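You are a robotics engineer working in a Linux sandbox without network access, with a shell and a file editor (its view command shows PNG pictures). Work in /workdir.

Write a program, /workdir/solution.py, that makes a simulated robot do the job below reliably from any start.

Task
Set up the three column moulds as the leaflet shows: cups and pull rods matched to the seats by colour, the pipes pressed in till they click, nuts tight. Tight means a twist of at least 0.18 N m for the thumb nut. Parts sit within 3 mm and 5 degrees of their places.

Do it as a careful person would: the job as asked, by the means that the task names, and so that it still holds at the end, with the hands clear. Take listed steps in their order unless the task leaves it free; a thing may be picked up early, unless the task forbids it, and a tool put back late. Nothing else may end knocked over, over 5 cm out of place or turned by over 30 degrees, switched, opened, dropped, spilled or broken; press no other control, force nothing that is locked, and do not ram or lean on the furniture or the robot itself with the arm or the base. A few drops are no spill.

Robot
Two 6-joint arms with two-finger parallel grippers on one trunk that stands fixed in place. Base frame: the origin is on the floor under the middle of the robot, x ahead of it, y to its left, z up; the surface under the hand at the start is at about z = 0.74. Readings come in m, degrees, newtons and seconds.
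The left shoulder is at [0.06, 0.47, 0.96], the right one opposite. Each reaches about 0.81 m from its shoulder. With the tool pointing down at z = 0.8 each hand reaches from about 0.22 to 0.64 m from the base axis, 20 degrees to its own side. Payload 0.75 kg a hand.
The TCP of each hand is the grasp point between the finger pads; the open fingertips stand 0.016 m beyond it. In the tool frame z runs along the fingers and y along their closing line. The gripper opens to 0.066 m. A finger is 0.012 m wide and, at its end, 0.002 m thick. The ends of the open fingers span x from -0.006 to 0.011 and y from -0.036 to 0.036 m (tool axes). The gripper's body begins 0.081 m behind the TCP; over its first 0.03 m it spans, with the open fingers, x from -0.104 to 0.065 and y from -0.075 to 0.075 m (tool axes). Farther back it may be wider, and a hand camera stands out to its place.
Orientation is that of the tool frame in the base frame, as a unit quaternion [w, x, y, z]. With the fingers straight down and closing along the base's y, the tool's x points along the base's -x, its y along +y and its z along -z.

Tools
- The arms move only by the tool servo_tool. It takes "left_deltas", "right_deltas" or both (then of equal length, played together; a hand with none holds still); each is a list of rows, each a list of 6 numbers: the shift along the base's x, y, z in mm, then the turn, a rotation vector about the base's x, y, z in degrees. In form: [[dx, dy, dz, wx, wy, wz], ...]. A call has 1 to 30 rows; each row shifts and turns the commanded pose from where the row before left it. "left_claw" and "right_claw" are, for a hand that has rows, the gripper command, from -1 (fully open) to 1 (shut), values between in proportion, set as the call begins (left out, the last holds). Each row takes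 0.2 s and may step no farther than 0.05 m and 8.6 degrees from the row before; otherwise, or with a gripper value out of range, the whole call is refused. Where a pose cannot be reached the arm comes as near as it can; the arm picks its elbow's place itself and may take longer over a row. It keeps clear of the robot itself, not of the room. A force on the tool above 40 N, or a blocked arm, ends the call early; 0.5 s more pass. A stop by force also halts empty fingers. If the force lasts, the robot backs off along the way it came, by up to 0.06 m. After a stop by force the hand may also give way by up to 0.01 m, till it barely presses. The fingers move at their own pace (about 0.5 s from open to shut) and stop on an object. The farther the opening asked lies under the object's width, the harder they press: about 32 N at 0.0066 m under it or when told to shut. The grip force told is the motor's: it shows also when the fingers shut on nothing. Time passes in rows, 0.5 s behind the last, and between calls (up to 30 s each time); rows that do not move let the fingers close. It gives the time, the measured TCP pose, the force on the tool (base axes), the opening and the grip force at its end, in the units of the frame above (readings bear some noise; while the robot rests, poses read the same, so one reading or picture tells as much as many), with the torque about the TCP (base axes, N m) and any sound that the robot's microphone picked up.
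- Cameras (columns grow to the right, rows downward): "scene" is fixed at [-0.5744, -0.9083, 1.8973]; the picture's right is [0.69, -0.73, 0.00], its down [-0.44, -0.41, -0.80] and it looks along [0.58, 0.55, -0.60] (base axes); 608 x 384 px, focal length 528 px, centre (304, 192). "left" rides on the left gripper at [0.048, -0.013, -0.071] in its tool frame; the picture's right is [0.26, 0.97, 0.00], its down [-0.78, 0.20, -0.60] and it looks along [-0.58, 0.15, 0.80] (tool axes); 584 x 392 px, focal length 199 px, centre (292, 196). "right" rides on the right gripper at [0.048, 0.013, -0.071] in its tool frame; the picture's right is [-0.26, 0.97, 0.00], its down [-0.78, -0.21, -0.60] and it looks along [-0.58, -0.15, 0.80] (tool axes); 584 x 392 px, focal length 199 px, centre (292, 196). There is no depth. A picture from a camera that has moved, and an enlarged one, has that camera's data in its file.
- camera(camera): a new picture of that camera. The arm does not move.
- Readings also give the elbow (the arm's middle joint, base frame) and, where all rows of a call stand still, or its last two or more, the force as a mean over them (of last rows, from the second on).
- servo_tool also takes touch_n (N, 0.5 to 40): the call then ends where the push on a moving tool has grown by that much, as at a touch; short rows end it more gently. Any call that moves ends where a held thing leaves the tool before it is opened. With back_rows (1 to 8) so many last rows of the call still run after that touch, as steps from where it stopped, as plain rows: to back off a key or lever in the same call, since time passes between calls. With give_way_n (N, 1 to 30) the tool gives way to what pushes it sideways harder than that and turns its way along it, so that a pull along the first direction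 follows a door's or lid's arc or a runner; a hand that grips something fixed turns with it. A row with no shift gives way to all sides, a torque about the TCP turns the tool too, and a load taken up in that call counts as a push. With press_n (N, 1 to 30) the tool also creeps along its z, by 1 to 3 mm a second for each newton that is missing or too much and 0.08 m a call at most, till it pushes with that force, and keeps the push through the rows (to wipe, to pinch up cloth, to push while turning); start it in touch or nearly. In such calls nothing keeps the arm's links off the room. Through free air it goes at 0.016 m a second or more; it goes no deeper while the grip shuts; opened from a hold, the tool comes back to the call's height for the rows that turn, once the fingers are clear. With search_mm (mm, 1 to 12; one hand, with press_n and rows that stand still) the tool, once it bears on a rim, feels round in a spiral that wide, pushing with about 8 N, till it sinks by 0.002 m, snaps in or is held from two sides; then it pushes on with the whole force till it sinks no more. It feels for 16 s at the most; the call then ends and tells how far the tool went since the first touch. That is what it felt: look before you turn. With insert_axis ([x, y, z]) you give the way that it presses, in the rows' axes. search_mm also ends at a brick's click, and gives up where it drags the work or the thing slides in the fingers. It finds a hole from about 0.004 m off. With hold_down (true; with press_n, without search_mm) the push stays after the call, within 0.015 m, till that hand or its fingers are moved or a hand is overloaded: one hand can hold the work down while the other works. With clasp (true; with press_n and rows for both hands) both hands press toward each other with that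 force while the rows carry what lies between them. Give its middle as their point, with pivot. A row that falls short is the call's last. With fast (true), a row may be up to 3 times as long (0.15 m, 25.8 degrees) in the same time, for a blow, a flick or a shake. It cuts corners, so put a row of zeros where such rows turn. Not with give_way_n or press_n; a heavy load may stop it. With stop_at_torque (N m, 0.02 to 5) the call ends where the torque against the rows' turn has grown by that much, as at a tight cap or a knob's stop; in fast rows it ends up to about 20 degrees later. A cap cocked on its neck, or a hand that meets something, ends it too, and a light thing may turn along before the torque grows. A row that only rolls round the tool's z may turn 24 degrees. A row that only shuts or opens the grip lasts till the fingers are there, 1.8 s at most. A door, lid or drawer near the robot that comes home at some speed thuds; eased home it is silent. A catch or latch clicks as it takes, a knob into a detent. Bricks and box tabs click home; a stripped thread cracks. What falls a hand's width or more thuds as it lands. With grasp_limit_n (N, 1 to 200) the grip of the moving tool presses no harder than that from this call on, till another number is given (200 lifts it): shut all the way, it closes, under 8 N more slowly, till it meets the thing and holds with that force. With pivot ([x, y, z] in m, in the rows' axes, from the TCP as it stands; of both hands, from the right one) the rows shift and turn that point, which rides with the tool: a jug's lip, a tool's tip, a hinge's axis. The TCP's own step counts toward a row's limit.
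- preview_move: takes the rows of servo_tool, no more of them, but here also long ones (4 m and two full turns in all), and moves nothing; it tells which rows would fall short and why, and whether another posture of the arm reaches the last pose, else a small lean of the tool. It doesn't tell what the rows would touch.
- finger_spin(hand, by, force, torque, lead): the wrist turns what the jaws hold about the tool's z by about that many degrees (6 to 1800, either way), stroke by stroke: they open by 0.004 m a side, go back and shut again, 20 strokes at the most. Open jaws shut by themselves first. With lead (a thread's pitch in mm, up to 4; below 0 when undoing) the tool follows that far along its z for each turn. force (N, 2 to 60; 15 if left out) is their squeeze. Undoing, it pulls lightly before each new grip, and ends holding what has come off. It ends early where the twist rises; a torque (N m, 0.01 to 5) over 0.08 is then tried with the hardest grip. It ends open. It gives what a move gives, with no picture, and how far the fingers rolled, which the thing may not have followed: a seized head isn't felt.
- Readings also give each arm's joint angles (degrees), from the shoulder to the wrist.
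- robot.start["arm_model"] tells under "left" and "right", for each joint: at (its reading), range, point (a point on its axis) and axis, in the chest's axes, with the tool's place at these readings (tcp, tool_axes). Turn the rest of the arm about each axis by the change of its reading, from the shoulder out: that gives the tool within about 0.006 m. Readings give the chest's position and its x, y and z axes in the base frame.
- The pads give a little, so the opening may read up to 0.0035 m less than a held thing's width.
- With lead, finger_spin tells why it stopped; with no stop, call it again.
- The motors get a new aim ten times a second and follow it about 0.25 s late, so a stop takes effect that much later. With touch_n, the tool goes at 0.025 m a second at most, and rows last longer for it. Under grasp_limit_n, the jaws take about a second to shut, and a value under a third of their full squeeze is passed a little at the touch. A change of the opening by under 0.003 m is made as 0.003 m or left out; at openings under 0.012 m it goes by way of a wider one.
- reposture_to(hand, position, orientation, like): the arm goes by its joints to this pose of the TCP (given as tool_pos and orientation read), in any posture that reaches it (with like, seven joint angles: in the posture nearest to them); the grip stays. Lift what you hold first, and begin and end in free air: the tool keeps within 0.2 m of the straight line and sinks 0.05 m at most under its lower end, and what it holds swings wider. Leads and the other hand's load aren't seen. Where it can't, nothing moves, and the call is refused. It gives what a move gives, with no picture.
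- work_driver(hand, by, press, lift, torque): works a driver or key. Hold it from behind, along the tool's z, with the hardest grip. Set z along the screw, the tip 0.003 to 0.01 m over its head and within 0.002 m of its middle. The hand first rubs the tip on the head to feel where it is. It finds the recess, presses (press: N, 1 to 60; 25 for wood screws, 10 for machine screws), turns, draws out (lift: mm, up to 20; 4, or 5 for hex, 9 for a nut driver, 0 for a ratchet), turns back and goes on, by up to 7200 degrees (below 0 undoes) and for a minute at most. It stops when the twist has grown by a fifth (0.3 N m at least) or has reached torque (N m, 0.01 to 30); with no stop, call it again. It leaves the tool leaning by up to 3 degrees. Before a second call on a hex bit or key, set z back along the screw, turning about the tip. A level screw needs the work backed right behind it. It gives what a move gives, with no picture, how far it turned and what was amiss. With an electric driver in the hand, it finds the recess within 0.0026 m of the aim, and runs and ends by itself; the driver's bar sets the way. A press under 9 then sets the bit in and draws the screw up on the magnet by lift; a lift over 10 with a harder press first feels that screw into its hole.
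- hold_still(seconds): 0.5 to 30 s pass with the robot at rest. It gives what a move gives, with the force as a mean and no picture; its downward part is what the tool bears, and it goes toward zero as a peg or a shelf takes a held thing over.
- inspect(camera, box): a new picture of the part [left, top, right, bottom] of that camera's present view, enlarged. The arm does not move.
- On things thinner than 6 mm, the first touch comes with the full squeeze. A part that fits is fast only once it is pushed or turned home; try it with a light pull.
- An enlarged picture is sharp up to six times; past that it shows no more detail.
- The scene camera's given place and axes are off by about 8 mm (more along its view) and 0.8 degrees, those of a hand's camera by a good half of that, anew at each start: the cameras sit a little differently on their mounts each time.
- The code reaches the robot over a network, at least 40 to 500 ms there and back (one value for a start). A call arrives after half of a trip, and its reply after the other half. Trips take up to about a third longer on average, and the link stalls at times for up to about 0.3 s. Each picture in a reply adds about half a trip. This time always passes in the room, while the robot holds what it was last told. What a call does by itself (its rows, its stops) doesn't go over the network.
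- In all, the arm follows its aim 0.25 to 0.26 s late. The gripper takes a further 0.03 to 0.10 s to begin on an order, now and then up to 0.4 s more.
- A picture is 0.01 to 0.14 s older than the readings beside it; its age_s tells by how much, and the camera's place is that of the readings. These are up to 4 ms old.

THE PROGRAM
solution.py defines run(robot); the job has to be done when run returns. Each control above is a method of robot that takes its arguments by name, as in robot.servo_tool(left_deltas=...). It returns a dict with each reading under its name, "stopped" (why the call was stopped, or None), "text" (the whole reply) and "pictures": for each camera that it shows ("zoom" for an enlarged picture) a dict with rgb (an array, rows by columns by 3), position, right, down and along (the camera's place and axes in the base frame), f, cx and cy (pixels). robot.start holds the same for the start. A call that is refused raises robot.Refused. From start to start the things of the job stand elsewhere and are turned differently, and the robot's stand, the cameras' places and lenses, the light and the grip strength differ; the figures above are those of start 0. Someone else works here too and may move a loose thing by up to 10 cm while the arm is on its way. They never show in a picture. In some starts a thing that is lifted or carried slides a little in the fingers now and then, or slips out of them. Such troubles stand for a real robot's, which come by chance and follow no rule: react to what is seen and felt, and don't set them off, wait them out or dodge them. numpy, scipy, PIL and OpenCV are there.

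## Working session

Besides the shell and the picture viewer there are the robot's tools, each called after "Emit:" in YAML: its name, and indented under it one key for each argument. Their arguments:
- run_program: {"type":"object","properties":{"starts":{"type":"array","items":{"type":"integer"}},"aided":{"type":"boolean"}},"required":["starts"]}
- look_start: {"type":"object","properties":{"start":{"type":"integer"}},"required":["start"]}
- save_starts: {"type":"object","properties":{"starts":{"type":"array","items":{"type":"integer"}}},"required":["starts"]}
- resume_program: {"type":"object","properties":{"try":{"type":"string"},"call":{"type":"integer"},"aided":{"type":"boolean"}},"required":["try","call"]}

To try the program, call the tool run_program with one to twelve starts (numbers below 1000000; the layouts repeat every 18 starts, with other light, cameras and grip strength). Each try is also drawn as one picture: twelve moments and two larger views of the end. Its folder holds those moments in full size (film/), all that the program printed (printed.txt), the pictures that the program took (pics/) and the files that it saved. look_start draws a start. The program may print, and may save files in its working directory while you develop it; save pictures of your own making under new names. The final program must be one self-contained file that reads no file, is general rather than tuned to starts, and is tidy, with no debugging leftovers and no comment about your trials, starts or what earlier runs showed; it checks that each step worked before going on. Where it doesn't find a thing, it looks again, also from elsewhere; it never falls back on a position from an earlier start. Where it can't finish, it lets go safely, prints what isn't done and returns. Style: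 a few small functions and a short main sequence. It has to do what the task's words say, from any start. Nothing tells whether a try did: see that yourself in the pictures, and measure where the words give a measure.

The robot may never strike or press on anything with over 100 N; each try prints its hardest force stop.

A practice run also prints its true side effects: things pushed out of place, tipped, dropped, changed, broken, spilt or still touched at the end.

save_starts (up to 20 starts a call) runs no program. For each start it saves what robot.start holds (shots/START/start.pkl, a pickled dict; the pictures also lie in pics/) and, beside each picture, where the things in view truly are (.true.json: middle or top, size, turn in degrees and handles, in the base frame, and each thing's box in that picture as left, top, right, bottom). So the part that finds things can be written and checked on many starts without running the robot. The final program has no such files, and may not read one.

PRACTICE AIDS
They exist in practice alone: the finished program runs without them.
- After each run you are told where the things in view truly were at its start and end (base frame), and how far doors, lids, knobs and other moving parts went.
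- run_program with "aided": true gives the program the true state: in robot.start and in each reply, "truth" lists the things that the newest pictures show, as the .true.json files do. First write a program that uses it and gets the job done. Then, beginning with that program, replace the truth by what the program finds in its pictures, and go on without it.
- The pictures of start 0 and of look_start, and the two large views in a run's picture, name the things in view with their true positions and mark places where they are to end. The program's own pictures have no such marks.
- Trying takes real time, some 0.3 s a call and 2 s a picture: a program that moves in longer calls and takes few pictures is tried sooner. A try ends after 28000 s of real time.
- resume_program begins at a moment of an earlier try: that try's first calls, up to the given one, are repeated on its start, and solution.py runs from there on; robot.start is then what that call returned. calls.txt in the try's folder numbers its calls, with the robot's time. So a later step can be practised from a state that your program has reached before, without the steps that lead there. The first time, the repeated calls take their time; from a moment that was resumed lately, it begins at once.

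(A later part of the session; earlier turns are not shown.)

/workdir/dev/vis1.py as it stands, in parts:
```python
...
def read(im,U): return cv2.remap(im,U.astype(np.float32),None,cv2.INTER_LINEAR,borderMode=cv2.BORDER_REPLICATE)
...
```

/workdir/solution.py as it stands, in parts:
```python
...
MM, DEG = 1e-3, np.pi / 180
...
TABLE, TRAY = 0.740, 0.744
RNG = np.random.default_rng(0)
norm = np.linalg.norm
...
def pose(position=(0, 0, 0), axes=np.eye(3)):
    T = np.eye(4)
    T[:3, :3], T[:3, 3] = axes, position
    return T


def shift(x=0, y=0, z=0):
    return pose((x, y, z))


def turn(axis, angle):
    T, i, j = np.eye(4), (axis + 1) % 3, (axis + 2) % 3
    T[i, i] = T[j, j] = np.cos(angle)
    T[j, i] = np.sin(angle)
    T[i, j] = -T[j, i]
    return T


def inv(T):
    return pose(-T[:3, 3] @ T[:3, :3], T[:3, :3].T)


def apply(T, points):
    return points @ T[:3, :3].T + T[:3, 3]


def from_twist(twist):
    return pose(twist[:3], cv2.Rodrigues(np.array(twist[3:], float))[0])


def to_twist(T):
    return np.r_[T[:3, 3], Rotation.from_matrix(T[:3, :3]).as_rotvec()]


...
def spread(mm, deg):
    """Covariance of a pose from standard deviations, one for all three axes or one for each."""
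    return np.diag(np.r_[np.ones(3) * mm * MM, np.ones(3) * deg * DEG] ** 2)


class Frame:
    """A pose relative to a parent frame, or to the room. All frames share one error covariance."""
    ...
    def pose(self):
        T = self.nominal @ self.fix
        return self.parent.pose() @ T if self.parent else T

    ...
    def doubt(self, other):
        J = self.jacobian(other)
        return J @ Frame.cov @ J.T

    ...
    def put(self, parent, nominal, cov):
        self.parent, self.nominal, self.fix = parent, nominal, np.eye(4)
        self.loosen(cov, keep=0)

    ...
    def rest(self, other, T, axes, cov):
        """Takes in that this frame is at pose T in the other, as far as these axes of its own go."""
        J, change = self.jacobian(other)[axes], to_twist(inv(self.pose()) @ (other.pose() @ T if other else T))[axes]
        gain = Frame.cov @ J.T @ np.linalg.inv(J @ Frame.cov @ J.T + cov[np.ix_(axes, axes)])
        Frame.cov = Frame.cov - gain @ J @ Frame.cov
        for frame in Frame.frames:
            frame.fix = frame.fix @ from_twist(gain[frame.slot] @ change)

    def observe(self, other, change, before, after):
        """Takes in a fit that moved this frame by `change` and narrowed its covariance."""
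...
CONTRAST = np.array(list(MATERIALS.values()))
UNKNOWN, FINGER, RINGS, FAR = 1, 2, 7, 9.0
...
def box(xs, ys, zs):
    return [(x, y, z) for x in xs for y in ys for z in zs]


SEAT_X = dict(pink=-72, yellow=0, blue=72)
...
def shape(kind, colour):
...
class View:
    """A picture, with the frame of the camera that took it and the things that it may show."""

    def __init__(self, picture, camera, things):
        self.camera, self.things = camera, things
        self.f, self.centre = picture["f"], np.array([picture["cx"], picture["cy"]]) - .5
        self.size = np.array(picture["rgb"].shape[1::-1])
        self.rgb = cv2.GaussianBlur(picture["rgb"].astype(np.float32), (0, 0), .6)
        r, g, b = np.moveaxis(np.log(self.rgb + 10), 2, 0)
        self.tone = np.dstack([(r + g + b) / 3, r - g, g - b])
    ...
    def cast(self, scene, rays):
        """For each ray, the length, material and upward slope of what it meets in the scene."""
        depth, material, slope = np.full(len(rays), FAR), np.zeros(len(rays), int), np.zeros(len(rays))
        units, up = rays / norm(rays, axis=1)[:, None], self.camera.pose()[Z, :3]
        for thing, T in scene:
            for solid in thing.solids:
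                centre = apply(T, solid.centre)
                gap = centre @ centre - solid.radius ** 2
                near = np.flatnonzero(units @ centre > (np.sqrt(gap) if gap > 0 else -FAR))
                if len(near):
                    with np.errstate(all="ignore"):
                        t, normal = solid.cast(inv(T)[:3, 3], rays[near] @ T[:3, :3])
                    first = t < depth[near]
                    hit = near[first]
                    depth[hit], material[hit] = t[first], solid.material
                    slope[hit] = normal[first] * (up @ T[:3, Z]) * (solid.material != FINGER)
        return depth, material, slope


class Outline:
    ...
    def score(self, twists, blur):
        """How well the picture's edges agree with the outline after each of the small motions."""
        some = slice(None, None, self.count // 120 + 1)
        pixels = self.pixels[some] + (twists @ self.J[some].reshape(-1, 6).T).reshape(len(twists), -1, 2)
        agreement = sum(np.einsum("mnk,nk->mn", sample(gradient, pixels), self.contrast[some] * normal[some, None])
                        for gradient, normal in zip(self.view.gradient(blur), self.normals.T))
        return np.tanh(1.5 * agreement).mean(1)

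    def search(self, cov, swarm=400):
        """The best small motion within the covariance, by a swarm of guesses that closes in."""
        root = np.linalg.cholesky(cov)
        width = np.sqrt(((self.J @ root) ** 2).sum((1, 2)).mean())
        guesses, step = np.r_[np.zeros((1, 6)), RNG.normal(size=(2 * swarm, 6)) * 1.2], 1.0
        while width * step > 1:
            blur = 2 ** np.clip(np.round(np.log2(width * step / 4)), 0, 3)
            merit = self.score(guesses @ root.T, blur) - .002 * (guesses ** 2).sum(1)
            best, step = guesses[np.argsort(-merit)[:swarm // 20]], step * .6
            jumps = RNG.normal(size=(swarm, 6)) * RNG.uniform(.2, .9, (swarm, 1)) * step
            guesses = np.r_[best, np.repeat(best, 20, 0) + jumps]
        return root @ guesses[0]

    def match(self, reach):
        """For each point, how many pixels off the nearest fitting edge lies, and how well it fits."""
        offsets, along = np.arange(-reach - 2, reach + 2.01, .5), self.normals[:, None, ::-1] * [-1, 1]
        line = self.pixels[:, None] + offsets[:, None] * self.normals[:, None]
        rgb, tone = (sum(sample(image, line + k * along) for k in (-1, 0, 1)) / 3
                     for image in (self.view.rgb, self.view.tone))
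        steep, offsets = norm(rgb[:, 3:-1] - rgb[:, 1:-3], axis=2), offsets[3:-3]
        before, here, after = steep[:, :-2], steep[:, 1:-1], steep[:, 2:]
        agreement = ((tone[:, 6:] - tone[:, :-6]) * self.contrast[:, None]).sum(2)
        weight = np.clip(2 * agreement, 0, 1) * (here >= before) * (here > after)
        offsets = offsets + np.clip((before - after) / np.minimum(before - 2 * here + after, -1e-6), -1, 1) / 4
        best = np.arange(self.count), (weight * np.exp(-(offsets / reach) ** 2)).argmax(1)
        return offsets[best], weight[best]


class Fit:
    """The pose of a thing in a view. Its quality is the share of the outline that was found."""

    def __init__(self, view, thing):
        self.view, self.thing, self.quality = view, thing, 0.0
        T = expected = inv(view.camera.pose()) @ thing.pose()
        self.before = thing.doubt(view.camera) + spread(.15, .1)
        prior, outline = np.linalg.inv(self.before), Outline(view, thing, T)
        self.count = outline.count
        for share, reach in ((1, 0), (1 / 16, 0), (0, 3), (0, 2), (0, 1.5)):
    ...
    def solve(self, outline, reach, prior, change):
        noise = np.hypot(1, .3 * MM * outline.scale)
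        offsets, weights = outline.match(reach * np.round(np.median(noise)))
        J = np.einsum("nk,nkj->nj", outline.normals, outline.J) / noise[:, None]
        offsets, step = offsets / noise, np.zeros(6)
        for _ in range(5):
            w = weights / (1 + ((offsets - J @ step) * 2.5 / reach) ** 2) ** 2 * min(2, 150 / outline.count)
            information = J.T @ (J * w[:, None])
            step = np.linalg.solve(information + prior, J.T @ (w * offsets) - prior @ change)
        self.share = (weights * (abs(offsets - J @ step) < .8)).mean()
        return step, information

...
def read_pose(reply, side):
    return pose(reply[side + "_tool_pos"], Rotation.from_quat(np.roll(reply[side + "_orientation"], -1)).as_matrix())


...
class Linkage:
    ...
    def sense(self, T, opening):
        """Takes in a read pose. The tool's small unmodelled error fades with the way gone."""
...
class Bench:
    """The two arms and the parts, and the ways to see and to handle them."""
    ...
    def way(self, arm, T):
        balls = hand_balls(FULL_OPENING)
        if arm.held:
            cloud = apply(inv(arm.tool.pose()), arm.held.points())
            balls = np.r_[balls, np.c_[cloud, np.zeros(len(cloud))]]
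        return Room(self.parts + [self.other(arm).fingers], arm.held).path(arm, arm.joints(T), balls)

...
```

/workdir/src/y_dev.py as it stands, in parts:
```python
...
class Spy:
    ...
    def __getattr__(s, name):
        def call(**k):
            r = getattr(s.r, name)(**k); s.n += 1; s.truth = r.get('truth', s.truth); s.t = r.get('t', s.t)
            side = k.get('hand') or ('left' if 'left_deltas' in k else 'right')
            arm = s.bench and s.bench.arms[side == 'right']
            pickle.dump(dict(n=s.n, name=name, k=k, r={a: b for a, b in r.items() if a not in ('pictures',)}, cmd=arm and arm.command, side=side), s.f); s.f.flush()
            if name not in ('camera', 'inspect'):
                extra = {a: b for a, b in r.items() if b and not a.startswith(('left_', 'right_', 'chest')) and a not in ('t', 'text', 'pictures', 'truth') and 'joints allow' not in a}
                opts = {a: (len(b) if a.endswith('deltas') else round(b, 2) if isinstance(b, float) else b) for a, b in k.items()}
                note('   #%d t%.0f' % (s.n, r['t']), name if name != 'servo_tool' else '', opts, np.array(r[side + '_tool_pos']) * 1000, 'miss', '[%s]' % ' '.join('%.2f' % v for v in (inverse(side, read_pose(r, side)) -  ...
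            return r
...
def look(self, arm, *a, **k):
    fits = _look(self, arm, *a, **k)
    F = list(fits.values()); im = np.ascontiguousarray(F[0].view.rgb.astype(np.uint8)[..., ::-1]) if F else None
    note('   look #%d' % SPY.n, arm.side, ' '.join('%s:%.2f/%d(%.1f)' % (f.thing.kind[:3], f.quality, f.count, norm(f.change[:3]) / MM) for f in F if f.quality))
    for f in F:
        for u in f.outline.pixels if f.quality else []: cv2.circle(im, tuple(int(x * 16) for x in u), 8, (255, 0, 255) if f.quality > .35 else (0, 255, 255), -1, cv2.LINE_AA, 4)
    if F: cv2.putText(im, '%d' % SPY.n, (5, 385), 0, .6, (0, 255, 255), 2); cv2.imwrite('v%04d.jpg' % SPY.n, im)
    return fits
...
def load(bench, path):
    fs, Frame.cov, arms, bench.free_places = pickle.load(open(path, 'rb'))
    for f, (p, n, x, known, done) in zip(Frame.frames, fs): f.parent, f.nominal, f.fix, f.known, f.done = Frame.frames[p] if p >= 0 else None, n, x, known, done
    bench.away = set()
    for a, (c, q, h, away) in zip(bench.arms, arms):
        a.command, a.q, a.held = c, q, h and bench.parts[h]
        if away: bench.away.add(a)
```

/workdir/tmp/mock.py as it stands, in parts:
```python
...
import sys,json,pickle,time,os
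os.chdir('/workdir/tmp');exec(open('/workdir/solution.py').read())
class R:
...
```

View /workdir/tmp/a.png

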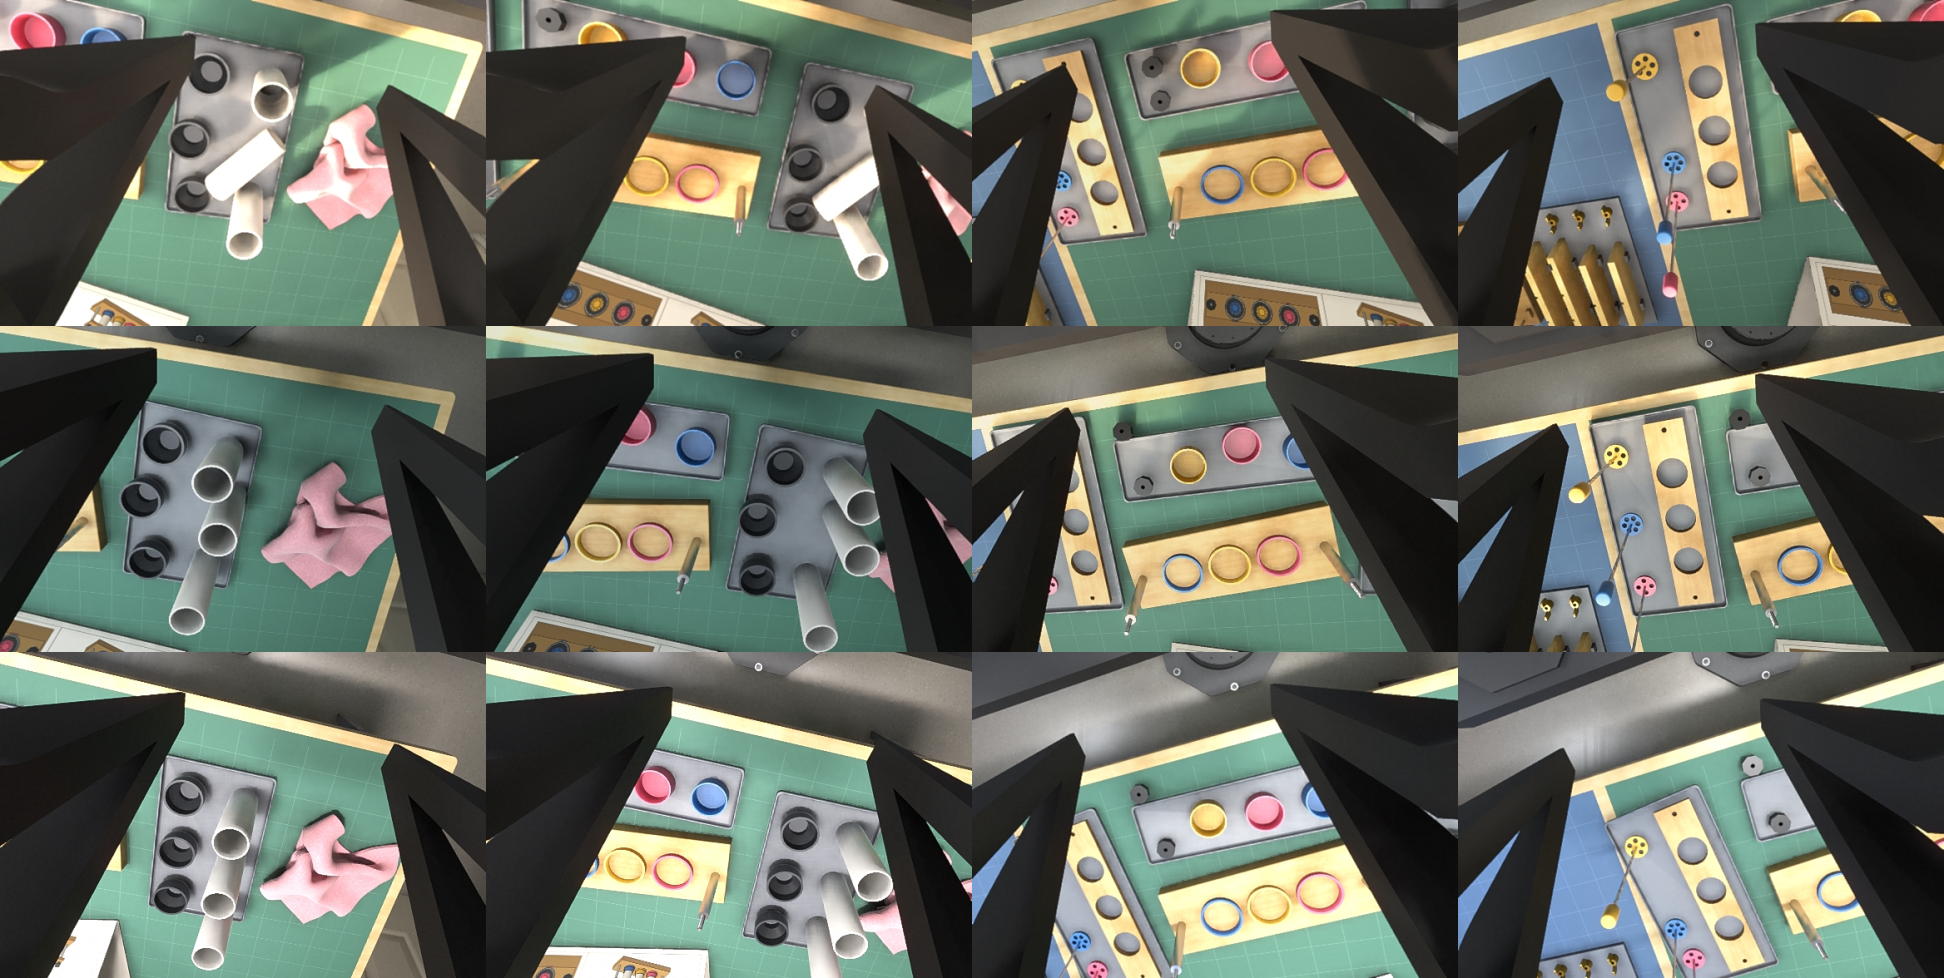

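```bash
cd /workdir; cat > src/c_vision.py <<'E'
# ---------------------------------------------------------------- vision

def sample(image, pixels):
    return cv2.remap(image, pixels.astype(np.float32), None, cv2.INTER_LINEAR)


class View:
    """A picture, with the frame of the camera that took it and the things that it may show."""

    def __init__(self, picture, camera, things):
        self.camera, self.things = camera, things
        self.f, self.centre = picture["f"], np.array([picture["cx"], picture["cy"]]) - .5
        self.size = np.array(picture["rgb"].shape[1::-1])
        self.rgb = cv2.GaussianBlur(picture["rgb"].astype(np.float32), (0, 0), .6)
        r, g, b = np.moveaxis(np.log(self.rgb + 10), 2, 0)
        self.tone = np.dstack([(r + g + b) / 3, r - g, g - b])
        self.gradients = {}

    def project(self, points):
        return points[..., :2] / np.maximum(points[..., 2:], 5 * MM) * self.f + self.centre

    def normals(self, T, points, tangents):
        along = self.project(apply(T, points + 1e-5 * tangents)) - self.project(apply(T, points))
        return along[:, ::-1] * [-1, 1] / (norm(along, axis=1)[:, None] + 1e-12)

    def shows(self, points):
        pixels = self.project(points)
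        return (points[..., Z] > 20 * MM) & ((pixels > 5) & (pixels < self.size - 6)).all(-1)

    def gradient(self, blur):
        if blur not in self.gradients:
            tone = cv2.GaussianBlur(self.tone, (0, 0), blur) * (2.5 * blur)
            self.gradients[blur] = np.gradient(tone, axis=1), np.gradient(tone, axis=0)
        return self.gradients[blur]

    def scene(self, without):
        back = inv(self.camera.pose())
        return [(thing, back @ thing.pose()) for thing in self.things if thing.known and thing is not without]

    def cast(self, scene, rays):
        """For each ray, the length, material and upward slope of what it meets in the scene."""
        depth, material, slope = np.full(len(rays), FAR), np.zeros(len(rays), int), np.zeros(len(rays))
        units, up = rays / norm(rays, axis=1)[:, None], self.camera.pose()[Z, :3]
        for thing, T in scene:
            for solid in thing.solids:
                centre = apply(T, solid.centre)
                gap = centre @ centre - solid.radius ** 2
                near = np.flatnonzero(units @ centre > (np.sqrt(gap) if gap > 0 else -FAR))
                if len(near):
                    with np.errstate(all="ignore"):
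                        t, normal = solid.cast(inv(T)[:3, 3], rays[near] @ T[:3, :3])
                    first = t < depth[near]
                    hit = near[first]
                    depth[hit], material[hit] = t[first], solid.material
                    slope[hit] = normal[first] * (up @ T[:3, Z]) * (solid.material != FINGER)
        return depth, material, slope

    def unexplained(self):
        """A mask of the pixels that show no known thing."""
        u, v = np.meshgrid(*((np.arange(2, size, 4) - centre) / self.f for size, centre in zip(self.size, self.centre)))
        depth = self.cast(self.scene(None), np.c_[u.ravel(), v.ravel(), np.ones(u.size)])[0]
        return cv2.resize((depth == FAR).astype(np.float32).reshape(u.shape), self.size.tolist())[..., None]


def agreement(gradients, pixels, normals, contrast):
    """For each set of pixels, how well the picture's edges there agree with the expected ones."""
    steps = sum(np.einsum("mnk,nk->mn", sample(gradient, pixels), contrast * normal[:, None])
                for gradient, normal in zip(gradients, normals.T))
    return np.tanh(1.5 * steps).mean(1)


class Outline:
    """Points on the edges of a thing at pose T that a view shows, or would show if nothing were in the way."""

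    def __init__(self, view, thing, T, alone=False):
        self.view, eye = view, inv(T)[:3, 3]
        step = max(.7 * MM, 4 * norm(eye) / view.f)
        edges = [edge for solid in thing.solids for edge in solid.edges(eye, step)]
        local, tangents = (np.concatenate(column) for column in zip(*edges))
        shown = view.shows(apply(T, local)) | alone
        local, tangents = local[shown], tangents[shown]
        points, normals = apply(T, local), view.normals(T, local, tangents)
        aside = np.c_[normals, 0 * normals[:, 0]] * .15 * MM
        hits = view.cast([(thing, T)] + ([] if alone else view.scene(thing)), np.r_[points - aside, points + aside])
        depth, material, slope = (hit.reshape(2, -1) for hit in hits)
        contrast = CONTRAST[material[1]] - CONTRAST[material[0]]
        contrast[:, 0] += .35 * (material[0] == material[1]) * (slope[1] - slope[0])
        keep = ((depth.max(0) > 1 - MM / points[:, Z]) & (norm(contrast, axis=1) > .15)
                & (material != UNKNOWN).all(0))
        self.local, self.tangents, self.normals = local[keep], tangents[keep], normals[keep]
        points, contrast = points[keep], contrast[keep]
        self.count, self.pixels = len(points), view.project(points)
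        self.contrast = contrast / (contrast ** 2).sum(1)[:, None]
        self.scale = view.f / points[:, Z]
        J = (T[:2, :3] - (points[:, :2] / points[:, 2:])[..., None] * T[Z, :3]) * self.scale[:, None, None]
        self.J = np.concatenate([J, np.cross(self.local[:, None], J)], 2)

    def score(self, twists, blur):
        some = slice(None, None, self.count // 120 + 1)
        pixels = self.pixels[some] + (twists @ self.J[some].reshape(-1, 6).T).reshape(len(twists), -1, 2)
        return agreement(self.view.gradient(blur), pixels, self.normals[some], self.contrast[some])

    def search(self, cov, swarm=400):
        """The best small motion within the covariance, by a swarm of guesses that closes in."""
        root = np.linalg.cholesky(cov)
        width = np.sqrt(((self.J @ root) ** 2).sum((1, 2)).mean())
        guesses, step = np.r_[np.zeros((1, 6)), RNG.normal(size=(2 * swarm, 6)) * 1.2], 1.0
        while width * step > 1:
            blur = 2 ** np.clip(np.round(np.log2(width * step / 4)), 0, 3)
            merit = self.score(guesses @ root.T, blur) - .002 * (guesses ** 2).sum(1)
            best, step = guesses[np.argsort(-merit)[:swarm // 20]], step * .6
            jumps = RNG.normal(size=(swarm, 6)) * RNG.uniform(.2, .9, (swarm, 1)) * step
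            guesses = np.r_[best, np.repeat(best, 20, 0) + jumps]
        return root @ guesses[0]

    def match(self, reach):
        """For each point, how many pixels off the nearest fitting edge lies, and how well it fits."""
        offsets, along = np.arange(-reach - 2, reach + 2.01, .5), self.normals[:, None, ::-1] * [-1, 1]
        line = self.pixels[:, None] + offsets[:, None] * self.normals[:, None]
        rgb, tone = (sum(sample(image, np.clip(line + k * along, 0, self.view.size - 1)) for k in (-1, 0, 1)) / 3
                     for image in (self.view.rgb, self.view.tone))
        steep, offsets = norm(rgb[:, 3:-1] - rgb[:, 1:-3], axis=2), offsets[3:-3]
        before, here, after = steep[:, :-2], steep[:, 1:-1], steep[:, 2:]
        likeness = ((tone[:, 6:] - tone[:, :-6]) * self.contrast[:, None]).sum(2)
        weight = np.clip(2 * likeness, 0, 1) * (here >= before) * (here > after)
        offsets = offsets + np.clip((before - after) / np.minimum(before - 2 * here + after, -1e-6), -1, 1) / 4
        best = np.arange(self.count), (weight * np.exp(-(offsets / reach) ** 2)).argmax(1)
        return offsets[best], weight[best]


class Fit:
    """The pose of a thing in a view. Its quality is the share of the outline that was found."""

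    def __init__(self, view, thing, within=None):
        self.view, self.thing, self.quality = view, thing, 0.0
        T = expected = inv(view.camera.pose()) @ thing.pose()
        self.before = thing.doubt(view.camera) + spread(.15, .1)
        prior, outline = np.linalg.inv(self.before), Outline(view, thing, T)
        area = self.before if within is None else np.linalg.inv(prior + np.linalg.inv(within))
        self.count = outline.count
        for share, reach in ((1, 0), (1 / 16, 0), (0, 3), (0, 2), (0, 1.5)):
            if outline.count < 12:
                return
            if share:
                step = outline.search(area * share)
            else:
                step, information = self.solve(outline, reach, prior, to_twist(inv(expected) @ T))
            T = T @ from_twist(step)
            if reach != 1.5 and step.any():
                outline = Outline(view, thing, T)
        self.change, self.after = to_twist(inv(expected) @ T), np.linalg.inv(information + prior)
        self.count, self.quality, self.outline, self.T = outline.count, self.share, outline, T

    def solve(self, outline, reach, prior, change):
        noise = np.hypot(1, .3 * MM * outline.scale)
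        offsets, weights = outline.match(reach * np.round(np.median(noise)))
        J = np.einsum("nk,nkj->nj", outline.normals, outline.J) / noise[:, None]
        offsets, step = offsets / noise, np.zeros(6)
        for _ in range(5):
            w = weights / (1 + ((offsets - J @ step) * 2.5 / reach) ** 2) ** 2 * min(2, 150 / outline.count)
            information = J.T @ (J * w[:, None])
            step = np.linalg.solve(information + prior, J.T @ (w * offsets) - prior @ change)
        self.share = (weights * (abs(offsets - J @ step) < .8)).mean()
        return step, information

    def coverage(self):
        """The share of the thing's outline that nothing hides."""
        return self.count / Outline(self.view, self.thing, self.T, alone=True).count if self.quality else 0

    def accept(self):
        self.thing.observe(self.view.camera, self.change, self.before, self.after)


def scan(view, thing, rest, yaws, step, cell=.08):
    """Tries a thing in this resting pose all over the table. Gives the best scores with their poses."""
    back, mask, found = inv(view.camera.pose()), view.unexplained(), []
    ticks = np.arange(-cell / 2, cell / 2, step) + step / 2
    offsets = np.array(box(ticks, ticks, [0]))
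    for centre in box(np.arange(.26, .72, cell), np.arange(-.52, .56, cell), [0]):
        middle = apply(back, centre + rest[:3, 3])
        if view.shows(middle + offsets @ back[:3, :3].T).any():
            outline = Outline(view, thing, back @ pose(centre) @ rest, alone=True)
            some = slice(None, None, outline.count // 70 + 1)
            blur = 2 ** np.clip(np.round(np.log2(.5 * step * view.f / middle[Z])), 0, 3)
            gradients = [gradient * mask for gradient in view.gradient(blur)]
            for yaw in yaws:
                T = pose(centre) @ turn(Z, yaw) @ rest
                pixels = view.project(apply(back @ T, outline.local[some]) + (offsets @ back[:3, :3].T)[:, None])
                normals = view.normals(back @ T, outline.local[some], outline.tangents[some])
                scores = agreement(gradients, pixels, normals, outline.contrast[some])
                found.append((scores.max(), pose(offsets[scores.argmax()]) @ T))
    return sorted(found, key=lambda option: -option[0])


E
cat > tmp/det.py <<'E'
import sys,json,pickle,time,os
os.chdir('/workdir/tmp');exec(open('/workdir/solution.py').read())
class R: Refused=Exception
def cands(view,part):
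    z=TABLE if part.kind=='base' else TRAY-MM
    if part.kind in('base','brace'): L=scan(view,part,shift(z=z),np.arange(0,360 if part.kind=='base' else 180,5)*DEG,8*MM)
    else: L=scan(view,part,shift(z=z),[0],3.2*MM)
    out=[]
    for s,T in L:
        if all(norm((T-U)[:3,3])>.02 or T[:3,0]@U[:3,0]<.9 for _,U in out): out.append((s,T))
        if len(out)>3: break
    return out
for st in map(int,sys.argv[1:]):
    Frame.frames,Frame.cov=[],np.zeros((0,0));t0=time.time()
    D=pickle.load(open(f'/workdir/runs/020_start{st}/sur.pkl','rb'));r=R();r.start=D['start'];b=Bench(r)
    truth=r.start['truth']+D['views'][-1][2]['truth']+D['views'][1][2]['truth']
    for i in (3,1,2,0):
        side,p,rep=D['views'][i];arm=b.arms[side=='right'];arm.sense(read_pose(rep,side),rep[side+'_opening'])
        fits=b.look(arm,b.parts,picture=p);view=list(fits.values())[0].view
        line=[];seen=set()
        for part in b.parts:
            if part.known or part.name in seen: continue
            seen.add(part.name);t1=time.time()
            for s,T in cands(view,part):
                same=[q for q in b.parts if q.name==part.name and not q.known]
                if not same or s<.15: break
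                q=same[0];q.put(None,T,spread(np.array([50,50,2]),np.array([.5,.5,20])));f=Fit(view,q,spread(np.array([5,5,99]),np.array([99,99,4])));c=f.coverage()
                d=min(norm(t['centre'][:2]-q.middle()[:2]) for t in truth if q.kind in t['name'].split()[-1] and (q.colour not in SEAT_X or q.colour in t['name']))
                ok=d<.035
                print(st,i,q.kind,q.colour[0],'TRUE' if ok else 'false','%.2f %.2f %.2f %d d%.0f'%(s,f.quality,c,f.count,d*1000))
                if ok and f.quality>.5 and c>.6: f.accept();q.known=True
    print(st,'missing',[p.name for p in b.parts if not p.known],'%.0fs'%(time.time()-t0))
E
./build y_dev.py; (python3 tmp/det.py 18 19 20 21 22 23 > tmp/d1.txt 2>&1 &  python3 tmp/det.py 24 25 26 27 28 30 > tmp/d2.txt 2>&1; wait); cat tmp/d1.txt tmp/d2.txt > tmp/d.txt; grep -E "missing|Error" tmp/d.txt; python3 - <<'E'
import collections
D=collections.defaultdict(list)
for l in open('/workdir/tmp/d.txt'):
    w=l.split()
    if len(w)==10: D[w[2],w[4]].append((float(w[6]),float(w[5]),float(w[7]),w[0],w[1],w[9]))
for k in sorted(D):
    L=sorted(D[k]); print(k,len(L),' '.join('%.2f/%.2f/%.1f(%s.%s)'%x[:5] for x in (L[::-1][:7] if k[1]=='false' else [x for x in L if x[2]>.6][:7])))
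E
```

```text
NameError: name 'SPY' is not defined. Did you mean: 'Spy'?
NameError: name 'SPY' is not defined. Did you mean: 'Spy'?Traceback (most recent call last):
  File "<stdin>", line 5, in <module>
ValueError: could not convert string to float: 'Did'
```

```bash
cd /workdir; ls; ls src tmp runs; wc -l src/*.py
```

```text
__pycache__
build
dev
lg
pics
runs
shots
solution.py
src
start0
tmp
vw
runs:
002_start1
003_start0
004_start0
005_start13
006_start12
006_start3
006_start5
007_start12
007_start7
008_start12
009_start13
009_start15
010_start13
010_start15
011_start1
011_start2
012_start3
013_start3
013_start4
013_start5
013_start6
014_start3
015_start3
015_start4
015_start5
015_start6
016_start13
016_start15
016_start2
016_start4
016_start5
016_start6
017_start15
018_start2
019_start6
020_start18
020_start19
020_start20
020_start21
020_start22
020_start23
020_start24
020_start25
020_start26
020_start27
020_start28
020_start30

src:
a_geom.py
b_shape.py
c_vision.py
d_arm.py
e_plan.py
f_job.py
y_dev.py
z_exp.py
z_exp2.py
z_hyst.py
z_sur.py

tmp:
G.json
a.png
b.png
ba.py
col.py
d.txt
d1.txt
d2.txt
det.py
err.py
err2.py
f1.py
f2.py
f3.py
fg.py
fing.pkl
fing.py
fing2.py
fit12.pkl
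fit13.pkl
fit5.pkl
fr.py
fr2.py
h.py
k.py
kid.py
kid2.py
kid3.py
kid4.py
leaf.py
m_scene0.png
m_scene1.png
m_scene2.png
mock.py
mont.py
ov.py
r1.py
reach.py
show.py
src_v1
st.py
t1.py
  135 src/a_geom.py
  137 src/b_shape.py
  194 src/c_vision.py
  178 src/d_arm.py
  121 src/e_plan.py
  194 src/f_job.py
   73 src/y_dev.py
   67 src/z_exp.py
   76 src/z_exp2.py
   38 src/z_hyst.py
    8 src/z_sur.py
 1221 total
```

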